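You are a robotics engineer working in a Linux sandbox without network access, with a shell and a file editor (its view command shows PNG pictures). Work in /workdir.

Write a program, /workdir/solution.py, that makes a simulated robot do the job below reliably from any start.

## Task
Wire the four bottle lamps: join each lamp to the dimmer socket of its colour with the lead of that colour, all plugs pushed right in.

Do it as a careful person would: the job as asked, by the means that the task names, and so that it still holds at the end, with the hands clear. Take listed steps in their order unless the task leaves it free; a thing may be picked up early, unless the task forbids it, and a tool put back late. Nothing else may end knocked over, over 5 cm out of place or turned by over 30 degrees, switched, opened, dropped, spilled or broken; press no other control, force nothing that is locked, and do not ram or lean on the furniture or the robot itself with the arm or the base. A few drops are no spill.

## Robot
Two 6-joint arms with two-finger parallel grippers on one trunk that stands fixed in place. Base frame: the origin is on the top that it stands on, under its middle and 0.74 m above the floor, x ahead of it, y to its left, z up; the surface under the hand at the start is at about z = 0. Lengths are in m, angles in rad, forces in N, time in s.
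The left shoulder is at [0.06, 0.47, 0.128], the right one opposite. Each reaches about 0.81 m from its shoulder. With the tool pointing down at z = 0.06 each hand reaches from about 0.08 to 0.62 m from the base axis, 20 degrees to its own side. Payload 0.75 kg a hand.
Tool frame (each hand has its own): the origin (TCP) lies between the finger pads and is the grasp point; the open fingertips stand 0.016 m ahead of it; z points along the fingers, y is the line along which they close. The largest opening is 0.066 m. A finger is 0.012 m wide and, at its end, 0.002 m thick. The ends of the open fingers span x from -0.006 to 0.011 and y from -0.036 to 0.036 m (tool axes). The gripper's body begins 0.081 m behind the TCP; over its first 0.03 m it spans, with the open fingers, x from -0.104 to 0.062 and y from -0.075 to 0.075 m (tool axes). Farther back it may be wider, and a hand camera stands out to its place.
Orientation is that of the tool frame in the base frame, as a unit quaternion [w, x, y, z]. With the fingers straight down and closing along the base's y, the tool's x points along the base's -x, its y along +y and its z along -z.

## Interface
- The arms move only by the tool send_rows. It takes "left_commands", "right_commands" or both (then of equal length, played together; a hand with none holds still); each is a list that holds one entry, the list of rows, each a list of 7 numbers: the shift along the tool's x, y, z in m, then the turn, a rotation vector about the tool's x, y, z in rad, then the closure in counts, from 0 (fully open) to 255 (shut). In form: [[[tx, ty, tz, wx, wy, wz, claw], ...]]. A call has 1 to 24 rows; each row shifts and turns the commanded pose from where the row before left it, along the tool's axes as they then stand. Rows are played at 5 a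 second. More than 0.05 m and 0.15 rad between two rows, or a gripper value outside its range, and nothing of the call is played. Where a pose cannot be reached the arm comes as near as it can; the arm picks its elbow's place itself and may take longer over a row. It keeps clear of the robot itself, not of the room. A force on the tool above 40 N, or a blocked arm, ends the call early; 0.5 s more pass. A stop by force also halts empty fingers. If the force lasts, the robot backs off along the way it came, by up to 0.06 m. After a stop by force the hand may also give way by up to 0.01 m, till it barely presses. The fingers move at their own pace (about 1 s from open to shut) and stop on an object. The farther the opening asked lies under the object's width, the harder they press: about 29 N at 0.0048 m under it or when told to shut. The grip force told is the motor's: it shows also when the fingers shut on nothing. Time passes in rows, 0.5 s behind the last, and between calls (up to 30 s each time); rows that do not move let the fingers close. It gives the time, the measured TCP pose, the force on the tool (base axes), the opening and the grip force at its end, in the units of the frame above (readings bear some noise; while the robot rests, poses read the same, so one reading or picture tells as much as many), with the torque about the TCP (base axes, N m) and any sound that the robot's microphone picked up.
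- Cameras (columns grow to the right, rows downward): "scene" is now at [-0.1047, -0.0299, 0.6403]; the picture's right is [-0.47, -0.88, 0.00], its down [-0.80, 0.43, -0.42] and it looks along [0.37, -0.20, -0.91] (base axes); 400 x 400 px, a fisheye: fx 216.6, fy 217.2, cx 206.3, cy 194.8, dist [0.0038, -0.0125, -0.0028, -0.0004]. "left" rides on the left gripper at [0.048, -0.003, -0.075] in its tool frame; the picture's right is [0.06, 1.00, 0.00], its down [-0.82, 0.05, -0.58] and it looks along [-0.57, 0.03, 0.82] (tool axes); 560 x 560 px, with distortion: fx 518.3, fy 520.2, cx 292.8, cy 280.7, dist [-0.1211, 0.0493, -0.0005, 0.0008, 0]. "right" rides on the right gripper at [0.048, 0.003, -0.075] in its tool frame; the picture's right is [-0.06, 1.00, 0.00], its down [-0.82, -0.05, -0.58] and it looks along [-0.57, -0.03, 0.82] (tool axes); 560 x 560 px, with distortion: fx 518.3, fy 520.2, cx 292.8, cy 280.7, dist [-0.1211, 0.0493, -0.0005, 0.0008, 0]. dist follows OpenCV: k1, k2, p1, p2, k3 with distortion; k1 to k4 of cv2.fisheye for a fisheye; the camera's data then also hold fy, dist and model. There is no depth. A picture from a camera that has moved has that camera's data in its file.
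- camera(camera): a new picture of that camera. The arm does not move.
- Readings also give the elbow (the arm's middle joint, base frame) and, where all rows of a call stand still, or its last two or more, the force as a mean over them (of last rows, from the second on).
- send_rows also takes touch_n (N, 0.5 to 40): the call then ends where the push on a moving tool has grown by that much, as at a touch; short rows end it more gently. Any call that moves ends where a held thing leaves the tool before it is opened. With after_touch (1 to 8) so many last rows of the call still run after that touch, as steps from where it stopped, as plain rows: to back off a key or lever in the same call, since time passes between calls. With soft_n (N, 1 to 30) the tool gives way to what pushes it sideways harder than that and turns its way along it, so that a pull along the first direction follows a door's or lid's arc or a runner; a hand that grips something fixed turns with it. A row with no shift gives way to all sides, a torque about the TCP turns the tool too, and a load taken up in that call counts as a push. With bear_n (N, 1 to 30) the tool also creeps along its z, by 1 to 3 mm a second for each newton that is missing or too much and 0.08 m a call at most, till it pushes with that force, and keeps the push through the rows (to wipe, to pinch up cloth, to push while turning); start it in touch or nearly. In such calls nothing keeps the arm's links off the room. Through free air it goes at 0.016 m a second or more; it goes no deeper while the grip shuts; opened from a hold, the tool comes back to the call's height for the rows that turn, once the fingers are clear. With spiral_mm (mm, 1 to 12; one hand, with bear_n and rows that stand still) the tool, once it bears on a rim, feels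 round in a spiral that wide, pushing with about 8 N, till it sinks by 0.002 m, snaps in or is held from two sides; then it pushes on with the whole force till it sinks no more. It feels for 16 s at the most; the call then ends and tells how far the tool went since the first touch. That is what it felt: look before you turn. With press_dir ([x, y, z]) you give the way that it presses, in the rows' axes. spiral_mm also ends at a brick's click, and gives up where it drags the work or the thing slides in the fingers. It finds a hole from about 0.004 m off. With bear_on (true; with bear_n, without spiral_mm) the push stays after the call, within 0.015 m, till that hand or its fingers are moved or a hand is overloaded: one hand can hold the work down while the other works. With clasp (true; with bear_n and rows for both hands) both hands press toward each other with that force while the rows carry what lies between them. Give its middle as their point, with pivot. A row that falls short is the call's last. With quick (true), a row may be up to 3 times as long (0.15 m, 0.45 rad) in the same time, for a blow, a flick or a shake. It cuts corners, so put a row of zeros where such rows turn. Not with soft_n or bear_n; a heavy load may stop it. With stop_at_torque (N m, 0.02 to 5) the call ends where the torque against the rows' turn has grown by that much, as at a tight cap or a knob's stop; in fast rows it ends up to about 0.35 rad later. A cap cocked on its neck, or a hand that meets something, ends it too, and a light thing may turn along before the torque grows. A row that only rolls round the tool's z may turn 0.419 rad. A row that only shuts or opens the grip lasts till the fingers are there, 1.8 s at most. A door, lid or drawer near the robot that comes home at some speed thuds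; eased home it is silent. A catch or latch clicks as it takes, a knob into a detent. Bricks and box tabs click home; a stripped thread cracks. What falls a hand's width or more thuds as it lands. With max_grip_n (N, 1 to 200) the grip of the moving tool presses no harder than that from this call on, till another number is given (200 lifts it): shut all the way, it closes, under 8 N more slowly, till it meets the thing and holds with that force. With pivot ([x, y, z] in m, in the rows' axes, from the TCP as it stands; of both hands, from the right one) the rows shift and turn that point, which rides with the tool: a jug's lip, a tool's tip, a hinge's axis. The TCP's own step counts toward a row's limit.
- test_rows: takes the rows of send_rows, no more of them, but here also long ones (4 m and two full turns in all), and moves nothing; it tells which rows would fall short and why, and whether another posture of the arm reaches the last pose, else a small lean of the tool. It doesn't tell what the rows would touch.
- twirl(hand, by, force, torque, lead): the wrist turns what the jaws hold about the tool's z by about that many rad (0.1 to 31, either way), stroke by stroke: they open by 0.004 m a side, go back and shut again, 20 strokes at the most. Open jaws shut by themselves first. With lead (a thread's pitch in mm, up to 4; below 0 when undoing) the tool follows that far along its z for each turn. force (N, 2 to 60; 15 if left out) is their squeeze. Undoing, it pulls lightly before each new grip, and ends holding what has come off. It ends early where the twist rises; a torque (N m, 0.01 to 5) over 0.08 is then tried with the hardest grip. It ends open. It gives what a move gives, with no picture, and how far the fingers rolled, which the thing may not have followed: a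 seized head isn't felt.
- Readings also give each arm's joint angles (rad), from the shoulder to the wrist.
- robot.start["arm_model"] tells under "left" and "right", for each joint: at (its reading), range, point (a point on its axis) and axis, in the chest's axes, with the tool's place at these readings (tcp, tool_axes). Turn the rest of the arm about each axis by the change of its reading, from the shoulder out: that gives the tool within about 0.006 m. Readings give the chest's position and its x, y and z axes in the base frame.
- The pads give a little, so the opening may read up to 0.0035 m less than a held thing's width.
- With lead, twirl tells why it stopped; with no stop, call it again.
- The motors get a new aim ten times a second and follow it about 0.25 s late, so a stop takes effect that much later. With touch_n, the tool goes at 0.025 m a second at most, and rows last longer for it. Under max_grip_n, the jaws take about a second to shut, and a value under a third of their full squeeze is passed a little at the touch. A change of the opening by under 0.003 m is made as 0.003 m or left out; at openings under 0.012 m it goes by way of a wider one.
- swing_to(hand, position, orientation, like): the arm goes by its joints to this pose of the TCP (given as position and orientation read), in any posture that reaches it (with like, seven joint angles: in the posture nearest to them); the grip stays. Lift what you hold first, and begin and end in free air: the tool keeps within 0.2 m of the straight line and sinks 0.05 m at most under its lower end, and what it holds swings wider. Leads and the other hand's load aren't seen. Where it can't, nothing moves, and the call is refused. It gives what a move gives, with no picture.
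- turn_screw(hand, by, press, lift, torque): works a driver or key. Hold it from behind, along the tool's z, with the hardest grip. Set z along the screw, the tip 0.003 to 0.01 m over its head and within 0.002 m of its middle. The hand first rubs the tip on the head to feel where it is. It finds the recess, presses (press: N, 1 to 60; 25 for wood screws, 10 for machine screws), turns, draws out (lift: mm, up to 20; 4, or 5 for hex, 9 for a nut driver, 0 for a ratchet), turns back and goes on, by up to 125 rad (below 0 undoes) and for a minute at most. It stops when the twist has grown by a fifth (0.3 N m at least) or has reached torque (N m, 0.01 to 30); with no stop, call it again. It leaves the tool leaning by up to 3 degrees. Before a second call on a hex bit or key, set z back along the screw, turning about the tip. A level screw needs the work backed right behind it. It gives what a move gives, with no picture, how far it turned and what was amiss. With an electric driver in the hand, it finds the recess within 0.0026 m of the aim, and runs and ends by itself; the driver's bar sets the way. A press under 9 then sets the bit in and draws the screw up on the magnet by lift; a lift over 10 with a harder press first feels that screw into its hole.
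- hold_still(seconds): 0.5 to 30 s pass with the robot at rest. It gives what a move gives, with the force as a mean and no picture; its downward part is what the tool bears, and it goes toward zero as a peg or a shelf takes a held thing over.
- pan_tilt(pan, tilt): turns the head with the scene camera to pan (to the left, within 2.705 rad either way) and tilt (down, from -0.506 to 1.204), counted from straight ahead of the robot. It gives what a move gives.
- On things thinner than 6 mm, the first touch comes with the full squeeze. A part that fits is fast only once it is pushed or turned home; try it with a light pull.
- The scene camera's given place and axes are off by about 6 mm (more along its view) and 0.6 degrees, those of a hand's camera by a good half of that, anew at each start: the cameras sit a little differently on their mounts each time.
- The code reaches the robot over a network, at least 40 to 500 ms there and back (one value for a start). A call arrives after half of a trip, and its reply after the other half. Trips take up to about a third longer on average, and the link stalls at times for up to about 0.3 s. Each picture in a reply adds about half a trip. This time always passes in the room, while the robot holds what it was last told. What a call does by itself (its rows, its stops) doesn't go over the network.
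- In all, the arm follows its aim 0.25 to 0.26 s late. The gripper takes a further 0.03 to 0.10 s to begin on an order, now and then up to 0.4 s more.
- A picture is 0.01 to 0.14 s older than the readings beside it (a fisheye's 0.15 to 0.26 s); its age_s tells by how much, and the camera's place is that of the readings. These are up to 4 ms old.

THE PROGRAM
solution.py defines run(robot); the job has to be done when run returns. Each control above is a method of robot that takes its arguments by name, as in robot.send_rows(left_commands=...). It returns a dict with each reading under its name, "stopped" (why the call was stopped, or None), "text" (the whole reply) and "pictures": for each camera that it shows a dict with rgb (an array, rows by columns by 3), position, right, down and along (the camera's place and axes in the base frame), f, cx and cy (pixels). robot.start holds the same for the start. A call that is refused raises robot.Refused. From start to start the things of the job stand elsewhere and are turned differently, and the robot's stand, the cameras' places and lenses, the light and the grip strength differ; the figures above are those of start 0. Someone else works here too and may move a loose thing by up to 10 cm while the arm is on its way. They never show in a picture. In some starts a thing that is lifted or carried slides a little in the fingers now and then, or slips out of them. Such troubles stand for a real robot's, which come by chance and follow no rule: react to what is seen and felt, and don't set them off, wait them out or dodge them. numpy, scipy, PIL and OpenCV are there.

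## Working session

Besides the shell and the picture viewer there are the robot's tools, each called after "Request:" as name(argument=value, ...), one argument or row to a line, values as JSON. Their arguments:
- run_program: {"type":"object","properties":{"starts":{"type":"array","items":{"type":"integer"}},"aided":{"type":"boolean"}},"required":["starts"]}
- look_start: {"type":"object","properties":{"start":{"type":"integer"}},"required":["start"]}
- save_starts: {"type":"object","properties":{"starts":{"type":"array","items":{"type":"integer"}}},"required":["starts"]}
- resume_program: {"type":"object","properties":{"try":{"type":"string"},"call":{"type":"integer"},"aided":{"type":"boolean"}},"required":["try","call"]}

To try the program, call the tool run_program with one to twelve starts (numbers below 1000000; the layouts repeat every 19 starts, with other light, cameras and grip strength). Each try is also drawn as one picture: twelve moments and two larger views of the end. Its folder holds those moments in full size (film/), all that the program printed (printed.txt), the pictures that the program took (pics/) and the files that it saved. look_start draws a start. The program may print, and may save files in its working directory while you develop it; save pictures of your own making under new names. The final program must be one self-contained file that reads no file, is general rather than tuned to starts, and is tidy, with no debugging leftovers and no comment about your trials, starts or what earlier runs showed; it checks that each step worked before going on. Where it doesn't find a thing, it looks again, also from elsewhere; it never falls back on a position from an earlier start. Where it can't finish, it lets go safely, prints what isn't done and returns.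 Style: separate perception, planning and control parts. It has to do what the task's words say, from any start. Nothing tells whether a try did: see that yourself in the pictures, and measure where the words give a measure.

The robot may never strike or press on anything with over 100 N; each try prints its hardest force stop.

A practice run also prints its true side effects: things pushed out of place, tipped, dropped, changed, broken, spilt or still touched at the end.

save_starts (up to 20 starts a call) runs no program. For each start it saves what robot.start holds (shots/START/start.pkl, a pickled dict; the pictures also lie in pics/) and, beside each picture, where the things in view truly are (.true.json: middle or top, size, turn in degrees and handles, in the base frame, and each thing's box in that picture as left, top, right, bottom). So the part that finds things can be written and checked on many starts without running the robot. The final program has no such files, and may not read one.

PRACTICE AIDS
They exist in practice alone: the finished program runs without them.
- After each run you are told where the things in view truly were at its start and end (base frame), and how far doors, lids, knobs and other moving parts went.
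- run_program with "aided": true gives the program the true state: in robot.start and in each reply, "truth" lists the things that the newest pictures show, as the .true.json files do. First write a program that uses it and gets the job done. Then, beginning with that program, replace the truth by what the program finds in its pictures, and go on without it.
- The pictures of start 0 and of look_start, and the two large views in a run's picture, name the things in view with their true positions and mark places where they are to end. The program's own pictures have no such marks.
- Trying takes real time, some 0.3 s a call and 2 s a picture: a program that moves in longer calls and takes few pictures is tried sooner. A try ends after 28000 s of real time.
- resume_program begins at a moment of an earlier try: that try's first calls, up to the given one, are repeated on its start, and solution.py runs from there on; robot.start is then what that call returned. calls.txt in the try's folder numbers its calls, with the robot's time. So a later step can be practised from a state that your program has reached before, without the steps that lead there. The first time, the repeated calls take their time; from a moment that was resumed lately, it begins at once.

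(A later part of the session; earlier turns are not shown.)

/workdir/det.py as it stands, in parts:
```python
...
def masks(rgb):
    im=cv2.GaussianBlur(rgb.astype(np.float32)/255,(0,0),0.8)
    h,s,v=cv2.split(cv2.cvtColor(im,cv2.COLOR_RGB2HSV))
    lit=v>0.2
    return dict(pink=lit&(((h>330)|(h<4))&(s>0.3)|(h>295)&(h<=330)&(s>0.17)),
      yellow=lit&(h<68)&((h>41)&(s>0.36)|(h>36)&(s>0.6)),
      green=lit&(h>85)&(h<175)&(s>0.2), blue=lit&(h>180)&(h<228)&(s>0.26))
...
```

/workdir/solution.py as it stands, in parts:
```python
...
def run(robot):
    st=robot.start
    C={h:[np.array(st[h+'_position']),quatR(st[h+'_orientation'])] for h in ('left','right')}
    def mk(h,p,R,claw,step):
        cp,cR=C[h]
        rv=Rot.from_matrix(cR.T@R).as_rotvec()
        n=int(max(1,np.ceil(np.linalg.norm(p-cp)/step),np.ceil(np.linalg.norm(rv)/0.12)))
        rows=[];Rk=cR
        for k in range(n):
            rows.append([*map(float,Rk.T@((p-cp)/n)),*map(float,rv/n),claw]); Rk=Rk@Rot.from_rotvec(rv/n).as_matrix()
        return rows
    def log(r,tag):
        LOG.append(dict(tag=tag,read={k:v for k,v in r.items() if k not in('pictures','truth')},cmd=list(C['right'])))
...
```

View /workdir/view/m.png

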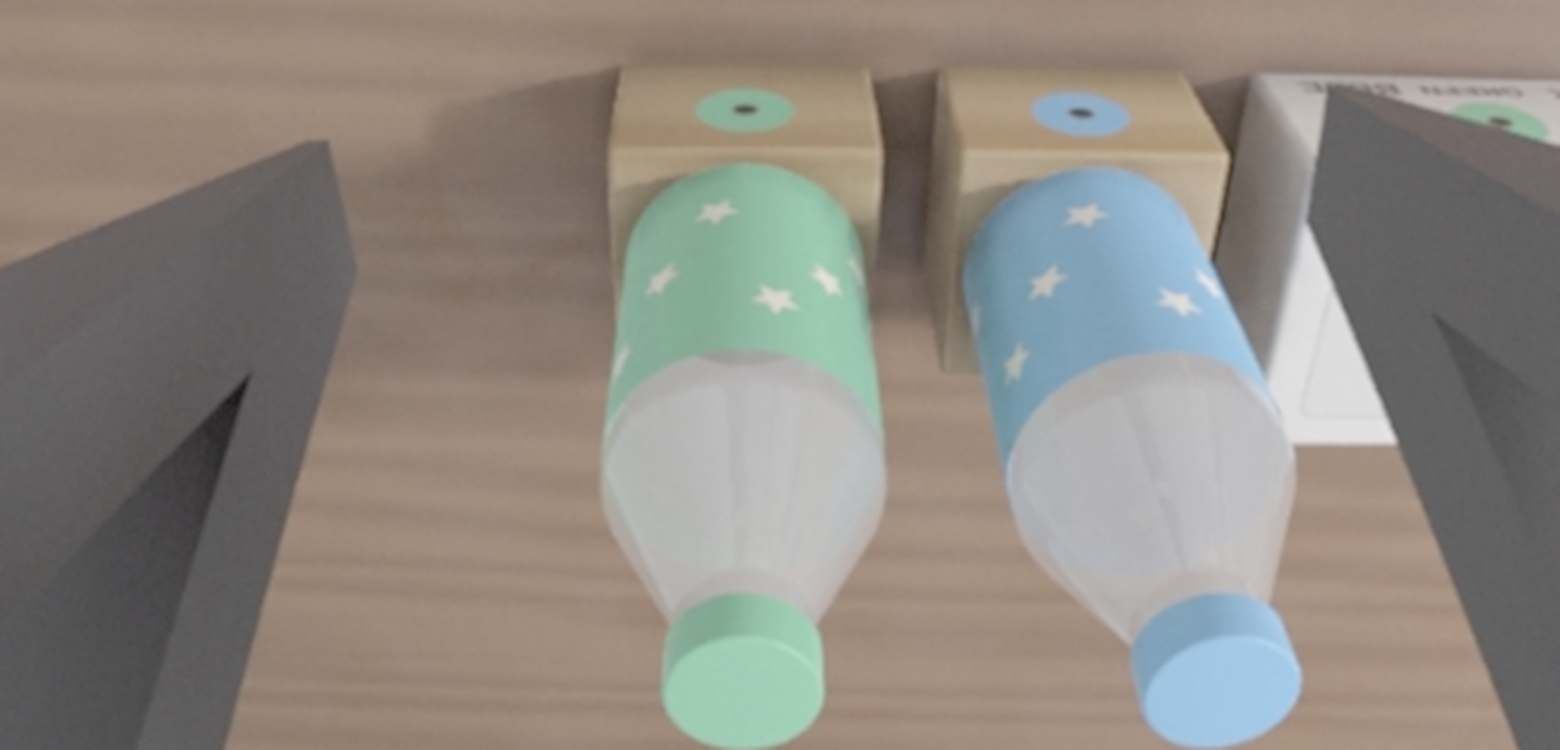

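```bash
mkdir -p /workdir/src && cd /workdir/src && cat > a_geometry.py <<'EOF'
"""Wire four bottle lamps to the dimmer, each with the lead of its colour.

One arm does the job.  It calibrates itself on the sockets with its hand
camera, takes each plug from the table by its body, measures how the plug
sits in the fingers and pushes it straight into its socket.

All poses are 4 x 4 matrices in the base frame.
"""
from dataclasses import dataclass

import cv2
import numpy as np
from scipy import ndimage, sparse
from scipy.sparse.csgraph import dijkstra
from scipy.spatial import ConvexHull
from scipy.spatial.transform import Rotation

COLOURS = ("pink", "yellow", "green", "blue")
UP = np.array([0.0, 0.0, 1.0])

# The things of the job (m).
SOCKET_HEIGHT = 0.032
DISC_RADIUS = 0.013
LABEL_HEIGHT = 0.097
PLUG_RADIUS = 0.006
PLUG_HALF = 0.013           # half the length of a plug's body
PIN_LENGTH = 0.010
CORD_RADIUS = 0.002

# The hand (m, tool axes).
FULL_OPENING = 0.066
TIP_CORNER = np.array([0.0067, FULL_OPENING / 2, 0.016])


# --------------------------------------------------------------------------
# Geometry
# --------------------------------------------------------------------------

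def unit(v):
    return v / np.linalg.norm(v, axis=-1, keepdims=True)


def pose(axes=np.eye(3), place=(0.0, 0.0, 0.0)):
    out = np.eye(4)
    out[:3, :3], out[:3, 3] = axes, place
    return out


def motion(step):
    """The pose made by a step: a shift and a rotation vector."""
    return pose(Rotation.from_rotvec(step[3:]).as_matrix(), step[:3])


def shifted(frame, shift):
    return pose(frame[:3, :3], frame[:3, 3] + shift)


def apply(frame, points):
    return np.asarray(points) @ frame[:3, :3].T + frame[:3, 3]


def within(frame, points):
    """Points of the base frame in the axes of the given frame."""
    return (np.asarray(points) - frame[:3, 3]) @ frame[:3, :3]


def difference(goal, frame):
    """Shift and rotation vector (base axes) that take frame to goal."""
    turn = Rotation.from_matrix(goal[:3, :3] @ frame[:3, :3].T).as_rotvec()
    return np.r_[goal[:3, 3] - frame[:3, 3], turn]


def between(start, goal, part):
    step = difference(goal, start) * part
    return pose(Rotation.from_rotvec(step[3:]).as_matrix() @ start[:3, :3],
                start[:3, 3] + step[:3])


def heading(yaw):
    return np.array([np.cos(yaw), np.sin(yaw), 0.0])


def level(place, yaw, pitch=0.0):
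    """A frame whose x points along a heading, dipping by pitch."""
    return pose(Rotation.from_euler("ZY", [yaw, pitch]).as_matrix(), place)


def yaw_of(direction):
    return float(np.arctan2(direction[1], direction[0]))


def wrap(angle):
    return (angle + np.pi) % (2 * np.pi) - np.pi


def tool_pose(place, yaw, tilt, roll=0.0):
    """Fingers down, then tilted so that they point toward the heading."""
    axes = Rotation.from_euler("ZXY", [yaw, roll, -tilt]).as_matrix()
    return pose(axes @ np.diag([-1.0, 1.0, -1.0]), place)


def fit(residuals, guess, rounds=8):
    """Gauss-Newton.  residuals(x) gives measured terms, which may hold
    outliers, and prior terms, both in standard deviations."""
    x = np.array(guess, float)
    for _ in range(rounds):
        measured, prior = residuals(x)
        now = np.r_[measured, prior]
        slope = np.stack([np.concatenate(residuals(x + d)) - now
                          for d in np.eye(len(x)) * 1e-6], 1) / 1e-6
        scale = max(1.5, 2.5 * np.median(np.abs(measured)))
        weight = np.r_[1 / np.hypot(1, measured / scale), np.ones(len(prior))]
        step = np.linalg.lstsq(slope * weight[:, None], -now * weight, rcond=None)[0]
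        x += step
        if np.abs(step).max() < 2e-5:
            break
    return x


class Chain:
    """Kinematics of one arm, as its readings tell them."""

    def __init__(self, start, side):
        model = start["arm_model"][side]
        chest = np.array(start["chest position"])
        ranges = np.array(model["range"])
        self.used = np.flatnonzero(ranges[:, 1] > ranges[:, 0])
        self.low, self.high = ranges[self.used].T
        self.at = np.array(model["at"])[self.used]
        self.points = np.array(model["point"])[self.used] + chest
        self.axes = unit(np.array(model["axis"])[self.used])
        tool_axes = Rotation.from_matrix(np.array(model["tool_axes"]).T)
        self.home = pose(tool_axes.as_matrix(), np.array(model["tcp"]) + chest)
        self.twists = np.zeros((6, 4, 4))
        for twist, point, axis in zip(self.twists, self.points, self.axes):
            twist[:3, :3] = np.cross(np.eye(3), axis)
            twist[:3, 3] = np.cross(point, axis)
        self.squares = self.twists @ self.twists

    def links(self, q):
        angle = (q - self.at)[..., None, None]
        turns = np.eye(4) + np.sin(angle) * self.twists + (1 - np.cos(angle)) * self.squares
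        out = [turns[..., 0, :, :]]
        for joint in range(1, 6):
            out.append(out[-1] @ turns[..., joint, :, :])
        return out

    def tool(self, q):
        return self.links(q)[-1] @ self.home

    def jacobian(self, q):
        links = np.array(self.links(q))
        axes = np.einsum("jab,jb->ja", links[:, :3, :3], self.axes)
        points = np.einsum("jab,jb->ja", links[:, :3, :3], self.points) + links[:, :3, 3]
        tcp = (links[-1] @ self.home)[:3, 3]
        return np.vstack([np.cross(axes, tcp - points).T, axes.T])

    def solve(self, goal, q):
        """Joint angles near q that reach goal, or None."""
        q = np.array(q, float)
        for _ in range(25):
            error = difference(goal, self.tool(q))
            if np.abs(error).max() < 2e-6:
                return q
            slope = self.jacobian(q)
            step = np.linalg.solve(slope.T @ slope + 1e-8 * np.eye(6), slope.T @ error)
            q += step * min(1.0, 0.4 / np.abs(step).max())
        return None


class Body:
    """Where hand and camera truly are: the chain with its errors, which are
    joint offsets, the seat of the camera and the seat of the arm."""

    SPREAD = np.r_[0.02, 0.02, 0.02, 0.06, 0.06, 0.06,
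                   0.003, 0.003, 0.005, 0.007, 0.007, 0.007,
                   0.003, 0.003, 0.003, 0.008, 0.008, 0.008]

    def __init__(self, chain, mount, errors=np.zeros(18)):
        self.chain, self.told_mount, self.errors = chain, mount, errors
        self.offsets = errors[:6]
        self.mount = mount @ motion(errors[6:12])
        foot = chain.points[0]
        self.seat = pose(place=foot) @ motion(errors[12:]) @ pose(place=-foot)

    def with_errors(self, errors):
        return Body(self.chain, self.told_mount, errors)

    def tool(self, q):
        return self.seat @ self.chain.tool(q + self.offsets)

    def camera(self, q):
        return self.tool(q) @ self.mount

    def solve(self, goal, q):
        found = self.chain.solve(np.linalg.inv(self.seat) @ goal, q + self.offsets)
        return None if found is None else found - self.offsets

    def jacobian(self, q):
        return self.chain.jacobian(q + self.offsets)

EOF
cat > b_perception.py <<'EOF'

# --------------------------------------------------------------------------
# Perception
# --------------------------------------------------------------------------

def told_pose(picture):
    axes = np.array([picture["right"], picture["down"], picture["along"]]).T
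    return pose(Rotation.from_matrix(axes).as_matrix(), picture["position"])


class Lens:
    """Maps points in a camera's axes to pixels and back."""

    def __init__(self, picture):
        self.focal = np.array([picture["f"], picture["fy"]])
        self.centre = np.array([picture["cx"], picture["cy"]])
        self.matrix = np.array([[self.focal[0], 0, self.centre[0]],
                                [0, self.focal[1], self.centre[1]], [0, 0, 1.0]])
        self.dist = np.array(picture["dist"], float)
        self.fisheye = picture["model"] == "fisheye"

    def pixels(self, points):
        """For the hand camera; points far outside the view stay outside."""
        flat = np.clip(points[..., :2] / np.maximum(points[..., 2:], 1e-3), -3, 3)
        x, y = flat[..., 0], flat[..., 1]
        k1, k2, p1, p2, k3 = self.dist
        r2 = x * x + y * y
        gain = 1 + r2 * (k1 + r2 * (k2 + r2 * k3))
        bent = np.stack([x * gain + 2 * p1 * x * y + p2 * (r2 + 2 * x * x),
                         y * gain + 2 * p2 * x * y + p1 * (r2 + 2 * y * y)], -1)
        return bent * self.focal + self.centre

    def rays(self, pixels):
        undistort = cv2.fisheye.undistortPoints if self.fisheye else cv2.undistortPoints
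        flat = undistort(np.array(pixels, float).reshape(-1, 1, 2), self.matrix, self.dist)[:, 0]
        return unit(np.c_[flat, np.ones(len(flat))])


class View:
    """A picture, sorted by colour, with the pose that it was taken from."""

    def __init__(self, picture, camera, joints=None):
        self.lens, self.camera, self.joints = Lens(picture), camera, joints
        self.image = picture["rgb"].astype(np.float32) / 255
        self.size = np.array(self.image.shape[1::-1])
        smooth = cv2.GaussianBlur(self.image, (0, 0), 0.8)
        hue, sat, self.value = cv2.split(cv2.cvtColor(smooth, cv2.COLOR_RGB2HSV))
        self.hue, self.sat = hue, sat
        lit = self.value > 0.2
        self.masks = {
            "pink": lit & (((hue > 330) | (hue < 4)) & (sat > 0.3)
                           | (hue > 295) & (hue <= 330) & (sat > 0.17)),
            "yellow": lit & (hue < 68) & ((hue > 41) & (sat > 0.36) | (hue > 36) & (sat > 0.6)),
            "green": lit & (hue > 85) & (hue < 175) & (sat > 0.2),
            "blue": lit & (hue > 180) & (hue < 228) & (sat > 0.26)}

    def pixels(self, points):
        return self.lens.pixels(within(self.camera, points))

    def holds(self, pixels, margin=4):
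        return ((pixels > margin) & (pixels < self.size - 1 - margin)).all(-1)

    def on_plane(self, pixels, point, normal=UP):
        """Where the rays of these pixels meet a plane."""
        rays = self.lens.rays(pixels) @ self.camera[:3, :3].T
        eye = self.camera[:3, 3]
        return eye + rays * (((point - eye) @ normal) / (rays @ normal))[:, None]


def sample(image, pixels):
    """The image's values at an array of pixels."""
    pixels = np.asarray(pixels, np.float32)
    grid = pixels if pixels.ndim == 3 else pixels.reshape(-1, 1, 2)
    out = cv2.remap(image.astype(np.float32), grid, None, cv2.INTER_LINEAR)
    return out.reshape(pixels.shape[:-1] + image.shape[2:])


def find_edges(view, mask, pixels, normals, reach):
    """How far along each outward normal the mask's colour ends (NaN where it
    does not), and the colour beyond."""
    step = 0.25
    run = np.arange(-reach - 4, reach + 4 + step / 2, step)
    lines = pixels[:, None] + run[None, :, None] * normals[:, None]
    inside, colours = sample(mask, lines) > 0.5, sample(view.image, lines)
    found, beyond = np.full(len(pixels), np.nan), np.zeros((len(pixels), 3))
    for i, colour in enumerate(colours):
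        ends = np.flatnonzero(inside[i, 14:-15] & ~inside[i, 15:-14]) + 14
        if not len(ends):
            continue
        k = ends[np.argmin(np.abs(run[ends]))]
        if not view.holds(lines[i, k]):
            continue
        for _ in range(2):
            beyond[i] = colour[k + 9:k + 14].mean(0)
            contrast = colour[k - 13:k - 8].mean(0) - beyond[i]
            share = (colour[k - 9:k + 10] - beyond[i]) @ contrast / (contrast @ contrast + 1e-6)
            found[i] = run[k - 9] + step * (np.clip(share, 0, 1).sum() - 0.5)
            k = int(np.clip(round((found[i] - run[0]) / step), 14, len(run) - 15))
    return found, beyond


def find_lamps(picture):
    """Rough places of the lamps in the scene camera, by their labels."""
    view, lamps = View(picture, told_pose(picture)), {}
    for colour, mask in view.masks.items():
        solid = ndimage.binary_fill_holes(mask & (view.sat > 0.3))
        solid &= ndimage.binary_closing(mask, np.ones((3, 3)))
        depth = ndimage.gaussian_filter(ndimage.distance_transform_edt(solid), 1.5)
        peaks = np.argwhere((depth == ndimage.maximum_filter(depth, 15)) & (depth > 2))
        if len(peaks):
            places = view.on_plane(peaks[:, ::-1], LABEL_HEIGHT * UP)
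            lamps[colour] = list(zip(depth[tuple(peaks.T)], places))
    if len(lamps) < 3:
        return None
    middle = np.median([max(found, key=lambda f: f[0])[1] for found in lamps.values()], 0)
    best = [max(found, key=lambda f: f[0] - 8 * np.linalg.norm(f[1] - middle))[1]
            for found in lamps.values()]
    return np.array(best)


def find_sockets(view):
    """The pixel of each empty socket's hole, under (colour, 'lamp' or 'dimmer')."""
    found = {}
    for colour, mask in view.masks.items():
        filled = ndimage.binary_fill_holes(mask)
        discs, holes = ndimage.label(filled)[0], ndimage.label(filled & ~mask)[0]
        for number, box in enumerate(ndimage.find_objects(holes), 1):
            box = tuple(slice(max(s.start - 3, 0), s.stop + 3) for s in box)
            hole = holes[box] == number
            if not 4 <= hole.sum() <= 4000:
                continue
            hole = ndimage.binary_dilation(hole)
            value = view.value[box]
            bright = np.median(value[ndimage.binary_dilation(hole, iterations=2) & ~hole])
            dark = value[hole].min()
            if dark > 0.55 * bright:
                continue
            weight = np.clip(((bright - value) / (bright - dark) - 0.35) / 0.3, 0, 1) * hole
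            pixel = np.array(ndimage.center_of_mass(weight))[::-1] + [box[1].start, box[0].start]
            disc = discs == discs[box][hole].max()
            size = np.sqrt(disc.sum() / np.pi)
            middle = np.array(ndimage.center_of_mass(disc))[::-1]
            if np.linalg.norm(middle - pixel) > 0.2 * size or not 6 < disc.sum() / weight.sum() < 45:
                continue
            away = ndimage.distance_transform_edt(~disc)
            around = (away > 2) & (away < 3 + 0.1 * size) & (view.value > 0.25)
            if around.any():
                found[colour, "dimmer" if np.median(view.sat[around]) < 0.3 else "lamp"] = pixel
    return found


def find_fingertips(views):
    """Pixels of the corners of the two open fingertips: the fingers are what
    stays dark in pictures from several places."""
    value = np.percentile([view.value for view in views], 75, axis=0)
    height, width = value.shape
    sides = [(int(0.75 * height), 10), (int(0.6 * height), width - 5)]
    limit = 0.62 * np.median(value[:height // 5])
    dark = ndimage.label(ndimage.binary_opening(value < limit, np.ones((3, 3))))[0]
    corners = []
    for seed, way in zip(sides, ([0.8, -0.6], [-0.8, -0.6])):
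        if not dark[seed]:
            return None
        pixels = np.argwhere(dark == dark[seed])[:, ::-1]
        corners.append(pixels[np.argsort(pixels @ way)[-4:]].mean(0))
    return np.array(corners)


def on_plug(marks):
    """Points of a plug's body in its own axes (x toward the pin), given as
    (part of the way from rear to front, angle round it)."""
    along, angle = marks.T
    return np.c_[(2 * along - 1) * PLUG_HALF,
                 PLUG_RADIUS * np.cos(angle), PLUG_RADIUS * np.sin(angle)]


def plug_outline(view, frame):
    """Points on the outline of a plug's body, in its own axes, and the
    outline's outward normals in the picture."""
    angles = np.linspace(0, 2 * np.pi, 48, endpoint=False)
    rims = on_plug(np.c_[np.repeat([0.0, 1.0], 48), np.tile(angles, 2)])
    pixels = view.pixels(apply(frame, rims))
    hull = ConvexHull(pixels, qhull_options="QJ").vertices
    points, normals = [], []
    for a, b in zip(hull, np.roll(hull, -1)):
        side = pixels[b] - pixels[a]
        if (a < 48) != (b < 48):
            parts = np.linspace(0.12, 0.88, 10)
        else:
            parts = [0.5] if np.linalg.norm(side) > 0.3 else []
        for part in parts:
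            points.append(rims[a] + part * (rims[b] - rims[a]))
            normals.append(unit(np.array([side[1], -side[0]])))
    return np.array(points), np.array(normals)


def fit_plug(view, colour, guess, spread, reaches):
    """Fit a plug's pose to its outline.  spread tells how far it may lie from
    the guess: shift along its x, y, z and turn about its y, z.  Gives the
    pose and the share of the outline that was seen where it should be."""
    def posed(x):
        return guess @ motion(np.r_[x[:3], 0.0, x[3:]])

    x = np.zeros(5)
    for reach in reaches:
        points, normals = plug_outline(view, posed(x))
        pixels = view.pixels(apply(posed(x), points))
        offsets = find_edges(view, view.masks[colour], pixels, normals, reach)[0]
        seen = np.isfinite(offsets)
        if seen.sum() < 10:
            return guess, 0.0
        edges = (pixels + offsets[:, None] * normals)[seen]

        def residuals(x):
            misses = view.pixels(apply(posed(x), points[seen])) - edges
            return (misses * normals[seen]).sum(1) / 0.7, x / spread

        x = fit(residuals, x, rounds=4)
    return posed(x), float((np.abs(residuals(x)[0]) < 2.0).sum() / len(points))


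@dataclass
class Plug:
    colour: str
    frame: np.ndarray       # middle of the body, x toward the pin
    quality: float

    @property
    def place(self):
        return self.frame[:3, 3]

    @property
    def yaw(self):
        return yaw_of(self.frame[:3, 0])


def find_plugs(view, colour):
    """The plugs of one colour that lie on the table: the thick parts of the
    lead, each with a cord at one end."""
    mask = view.masks[colour]
    depth = ndimage.distance_transform_edt(mask)
    pixels = np.argwhere(depth > 3)[:, ::-1]
    if not len(pixels):
        return []
    places = view.on_plane(pixels, PLUG_RADIUS * UP)
    radius = depth[depth > 3] * within(view.camera, places)[:, 2] / view.lens.focal[0]
    core = np.zeros(mask.shape, bool)
    core[depth > 3] = radius > 0.7 * PLUG_RADIUS
    parts = ndimage.label(core, np.ones((3, 3)))[0][depth > 3]
    plugs = []
    for number in range(1, parts.max() + 1):
        own = parts == number
        middle = places[own].mean(0)
        if own.sum() < 6 or radius[own].max() > 2.2 * PLUG_RADIUS:
            continue
        extent = np.linalg.norm(places[own] - middle, axis=1).max()
        if not 0.004 < extent < 0.035:
            continue
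        axis = np.linalg.svd(places[own] - middle, full_matrices=False)[2][0]
        starts = [middle] if extent < 0.016 else [middle + s * (extent - 0.01) * axis for s in (-1, 1)]
        for start in starts:
            plug = plug_at(view, colour, start, axis)
            if plug and all(np.linalg.norm(plug.place - p.place) > 0.009 for p in plugs):
                plugs.append(plug)
    return plugs


def plug_at(view, colour, place, axis):
    """The plug whose body lies about here, or None."""
    spread = np.array([0.01, 0.01, 1e-4, 0.002, 0.4])
    scale = view.lens.focal[0] / np.linalg.norm(place - view.camera[:3, 3])
    reaches = [round(2 + 0.004 * scale), round(2 + 0.001 * scale), 2]
    frame, quality = fit_plug(view, colour, level(place, yaw_of(axis)), spread, reaches)
    run = np.linspace(0.004, 0.010, 7) + PLUG_HALF
    ends = [view.pixels(apply(frame, np.c_[sign * run, np.zeros((7, 2))])) for sign in (-1, 1)]
    behind, ahead = (sample(view.masks[colour], end).mean() for end in ends)
    if quality < 0.45 or abs(behind - ahead) < 0.3 or not view.holds(np.array(ends), 0).all():
        return None
    return Plug(colour, level(frame[:3, 3], yaw_of(frame[:3, 0] * (behind - ahead))), quality)


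class Calibration:
    """Fits the arm's errors and the sockets' places to all that its camera saw."""

    def __init__(self, body, lens):
        self.body, self.lens = body, lens
        self.sightings = []     # (joint angles, landmark, pixel)
        self.places = {}        # landmark -> place
        self.fingertips = None

    def note(self, view, landmark, pixel, height):
        """A landmark at a known height was seen at this pixel."""
        self.sightings.append((view.joints, landmark, pixel))
        if landmark not in self.places:
            self.places[landmark] = view.on_plane(pixel, height * UP)[0]

    def note_sockets(self, view):
        for socket, pixel in find_sockets(view).items():
            self.note(view, socket, pixel, SOCKET_HEIGHT)

    def note_plugs(self, view):
        for colour in COLOURS:
            for plug in find_plugs(view, colour):
                if plug.quality < 0.7:
                    continue
                known = [mark for mark, place in self.places.items()
                         if mark[0] == colour and np.linalg.norm(place - plug.place) < 0.02]
                mark = known[0] if known else (colour, len(self.places))
                self.note(view, mark, view.pixels(plug.place), PLUG_RADIUS)

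    def update(self):
        """Refit; gives the usual miss in pixels."""
        marks = list(self.places)
        joints, seen, pixels = zip(*self.sightings)
        joints, pixels = np.array(joints), np.array(pixels)
        which = [marks.index(mark) for mark in seen]
        heights = np.array([self.places[mark][2] for mark in marks])
        tips = TIP_CORNER * [[1, -1, 1], [1, 1, 1]]

        def unpack(x):
            return self.body.with_errors(x[:18]), np.c_[x[18:].reshape(-1, 2), heights]

        def residuals(x):
            body, places = unpack(x)
            cameras = body.camera(joints)
            local = np.einsum("na,nab->nb", places[which] - cameras[:, :3, 3], cameras[:, :3, :3])
            prior = x[:18] / Body.SPREAD
            if self.fingertips is not None:
                prior = np.r_[prior, (self.lens.pixels(within(body.mount, tips)) - self.fingertips).ravel() / 2]
            return (self.lens.pixels(local) - pixels).ravel() / 1.5, prior

        x = fit(residuals, np.r_[self.body.errors, np.ravel([self.places[m][:2] for m in marks])], 20)
        self.body, places = unpack(x)
        self.places = dict(zip(marks, places))
        return float(1.5 * np.median(np.abs(residuals(x)[0])))

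    def sockets(self):
        """The sockets that were seen more than once."""
        seen = [mark for _, mark, _ in self.sightings]
        return {mark: place for mark, place in self.places.items()
                if mark[1] in ("lamp", "dimmer") and seen.count(mark) > 1}

EOF
cd /workdir && cat > build.py <<'EOF'
import glob,sys,os
parts=sorted(glob.glob('/workdir/src/[a-e]_*.py'))
txt=''.join(open(p).read() for p in parts)
open('/workdir/core.py','w').write(txt)
if len(sys.argv)>1:
    extra=''.join('\n'+open('/workdir/src/'+a+'.py').read() for a in sys.argv[1:] if a!='final')
    open('/workdir/solution.py','w').write(txt+extra)
EOF
python3 build.py && cat > t_cal.py <<'EOF'
import pickle,time
from core import *
np.set_printoptions(precision=3,suppress=True,linewidth=170)
for n in range(19):
    st=pickle.load(open(f'shots/{n}/start.pkl','rb')); L=find_lamps(st['pictures']['scene']); print(n,L[:,:2].ravel())
for n in (4,0,15):
    D=pickle.load(open(f'runs/004_start{n}/log.pkl','rb')); st=D['start']
    ch=Chain(st,'right'); mount=np.linalg.inv(ch.home)@told_pose(st['pictures']['right'])
    body=Body(ch,mount); cal=Calibration(body,Lens(st['pictures']['right']))
    V=[]; t=time.time()
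    for e in D['log'][:17]:
        q=ch.solve(told_pose(e['pic'])@np.linalg.inv(mount),np.array(e['read']['right_joint angles'])[ch.used])
        v=View(e['pic'],body.camera(q),q); V.append(v); cal.note_sockets(v)
    cal.fingertips=find_fingertips(V); print(cal.fingertips,len(cal.sightings),time.time()-t)
    print(cal.update(),time.time()-t)
    for v in V:
        v.camera=cal.body.camera(v.joints); cal.note_plugs(v)
    print(len(cal.sightings),time.time()-t,cal.update(),time.time()-t)
    e=cal.body.errors; print(np.degrees(e[:6]),e[6:9]*1000,np.degrees(e[9:12]),e[12:15]*1000,np.degrees(e[15:]))
    for k,p in cal.places.items(): print(k,p*1000,sum(s[1]==k for s in cal.sightings))
    print([(t['name'],t['centre'][:2]) for t in D['log'][5]['truth'] if 'plug' in t['name']])
EOF
python3 t_cal.py
```

```text
0 [ 0.428  0.008  0.43  -0.079  0.435 -0.424  0.433 -0.335]
1 [ 0.451  0.057  0.449 -0.031  0.456 -0.386  0.453 -0.294]
2 [ 0.422  0.011  0.424 -0.074  0.433 -0.433  0.431 -0.339]
3 [ 0.428  0.057  0.426 -0.029  0.433 -0.378  0.434 -0.291]
4 [ 0.424  0.014  0.424 -0.073  0.436 -0.425  0.43  -0.335]
5 [ 0.439  0.013  0.439 -0.07   0.452 -0.426  0.45  -0.336]
6 [ 0.438  0.016  0.439 -0.069  0.452 -0.425  0.449 -0.338]
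7 [ 0.425  0.064  0.426 -0.025  0.436 -0.368  0.43  -0.277]
8 [ 0.45   0.021  0.45  -0.068  0.463 -0.427  0.455 -0.337]
9 [ 0.425  0.014  0.423 -0.073  0.435 -0.423  0.435 -0.334]
10 [ 0.435  0.019  0.431 -0.069  0.434 -0.414  0.432 -0.327]
11 [ 0.433  0.018  0.436 -0.068  0.44  -0.419  0.441 -0.331]
12 [ 0.439  0.016  0.435 -0.074  0.442 -0.424  0.445 -0.337]
13 [ 0.42   0.071  0.416 -0.016  0.427 -0.361  0.424 -0.276]
14 [ 0.457  0.007  0.458 -0.081  0.472 -0.444  0.471 -0.35 ]
15 [ 0.423  0.017  0.421 -0.073  0.435 -0.425  0.435 -0.333]
16 [ 0.445  0.014  0.44  -0.073  0.446 -0.42   0.45  -0.338]
17 [ 0.438  0.018  0.435 -0.07   0.442 -0.42   0.441 -0.337]
18 [ 0.438  0.019  0.439 -0.072  0.451 -0.429  0.452 -0.34 ]
[[143.  182. ]
 [483.5 164. ]] 57 2.0872881412506104
0.3215528609648288 2.120195150375366
91 7.319944143295288 0.3081850821115779 7.375956773757935
[-0.    -0.353  0.407 -4.714  0.896 -0.872] [-4.51   2.409 -1.896] [-0.221 -0.168 -0.029] [ 0.    -0.    -0.343] [-0.572 -0.269 -0.   ]
('green', 'lamp') [ 416.215 -448.906   32.   ] 5
('green', 'dimmer') [ 422.059 -241.909   32.   ] 10
('blue', 'lamp') [ 418.643 -358.905   32.   ] 8
('blue', 'dimmer') [ 421.042 -277.908   32.   ] 9
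('pink', 'dimmer') [ 423.241 -205.935   32.   ] 9
('yellow', 'dimmer') [ 424.127 -169.877   32.   ] 10
('pink', 'lamp') [429.012   1.578  32.   ] 2
('yellow', 'lamp') [426.427 -88.778  32.   ] 4
('yellow', 8) [ 315.929 -288.61     6.   ] 6
('yellow', 9) [ 342.618 -196.379    6.   ] 7
('green', 10) [ 356.431 -470.844    6.   ] 4
('blue', 11) [ 344.873 -334.659    6.   ] 7
('blue', 12) [ 383.509 -422.203    6.   ] 4
('green', 13) [ 361.777 -376.354    6.   ] 5
('pink', 14) [276.135  26.768   6.   ] 1
[('yellow plug', [0.315, -0.278]), ('blue plug', [0.345, -0.323]), ('blue plug', [0.386, -0.409]), ('green plug', [0.363, -0.364]), ('green plug', [0.36, -0.459])]
[[148.5 198. ]
 [482.5 181. ]] 59 3.040964365005493
0.1861642303824027 3.0945932865142822
85 12.062938928604126 0.21413499988912574 12.112766027450562
[-0.    -0.337  0.49   0.431 -0.759 -4.031] [-4.492  0.511 -4.052] [ 0.047 -0.023 -0.072] [-0.    -0.    -1.171] [ 0.265  0.022 -0.   ]
('pink', 'dimmer') [ 419.158 -191.448   32.   ] 11
('yellow', 'dimmer') [ 419.046 -155.446   32.   ] 11
('green', 'lamp') [ 418.94  -433.959   32.   ] 3
('green', 'dimmer') [ 419.237 -227.48    32.   ] 10
('blue', 'lamp') [ 419.09  -344.365   32.   ] 9
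('blue', 'dimmer') [ 419.205 -263.528   32.   ] 9
('pink', 'lamp') [418.575  15.339  32.   ] 2
('yellow', 'lamp') [418.809 -74.506  32.   ] 4
('yellow', 8) [ 321.913 -269.968    6.   ] 4
('green', 9) [ 361.991 -330.037    6.   ] 3
('green', 10) [ 367.648 -425.57     6.   ] 2
('blue', 11) [ 277.886 -227.       6.   ] 6
('blue', 12) [ 301.383 -130.335    6.   ] 7
('pink', 13) [299.684 -34.658   6.   ] 1
('yellow', 14) [ 323.324 -147.234    6.   ] 3
[('yellow plug', [0.322, -0.27]), ('blue plug', [0.278, -0.227]), ('green plug', [0.362, -0.331])]
[[107.   185.75]
 [452.5  165.  ]] 58 3.1602251529693604
0.3815341722189771 3.226048469543457
79 11.79772138595581 0.4007897689366047 11.882079839706421
[-0.    -0.644  0.811 -4.105  1.988  0.138] [3.39  1.712 0.016] [ 0.231 -0.133 -0.009] [0.   0.   1.14] [-0.546  0.089  0.   ]
('blue', 'dimmer') [ 415.338 -276.482   32.   ] 10
('pink', 'dimmer') [ 417.251 -204.584   32.   ] 11
('green', 'lamp') [ 411.113 -447.295   32.   ] 5
('green', 'dimmer') [ 416.361 -240.592   32.   ] 10
('blue', 'lamp') [ 413.297 -357.463   32.   ] 10
('yellow', 'dimmer') [ 418.273 -168.515   32.   ] 7
('pink', 'lamp') [422.789   2.919  32.   ] 1
('yellow', 'lamp') [420.534 -87.421  32.   ] 4
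('green', 8) [ 342.6   -508.985    6.   ] 2
('green', 9) [ 298.837 -423.721    6.   ] 4
('blue', 10) [ 335.637 -348.252    6.   ] 6
('yellow', 11) [ 303.085 -280.458    6.   ] 3
('blue', 12) [ 363.196 -247.57     6.   ] 2
('yellow', 13) [ 298.532 -196.325    6.   ] 3
('pink', 14) [377.111 -56.09    6.   ] 1
[('yellow plug', [0.301, -0.187]), ('yellow plug', [0.307, -0.271]), ('blue plug', [0.366, -0.237]), ('blue plug', [0.341, -0.338]), ('green plug', [0.307, -0.414]), ('green plug', [0.352, -0.499])]
```

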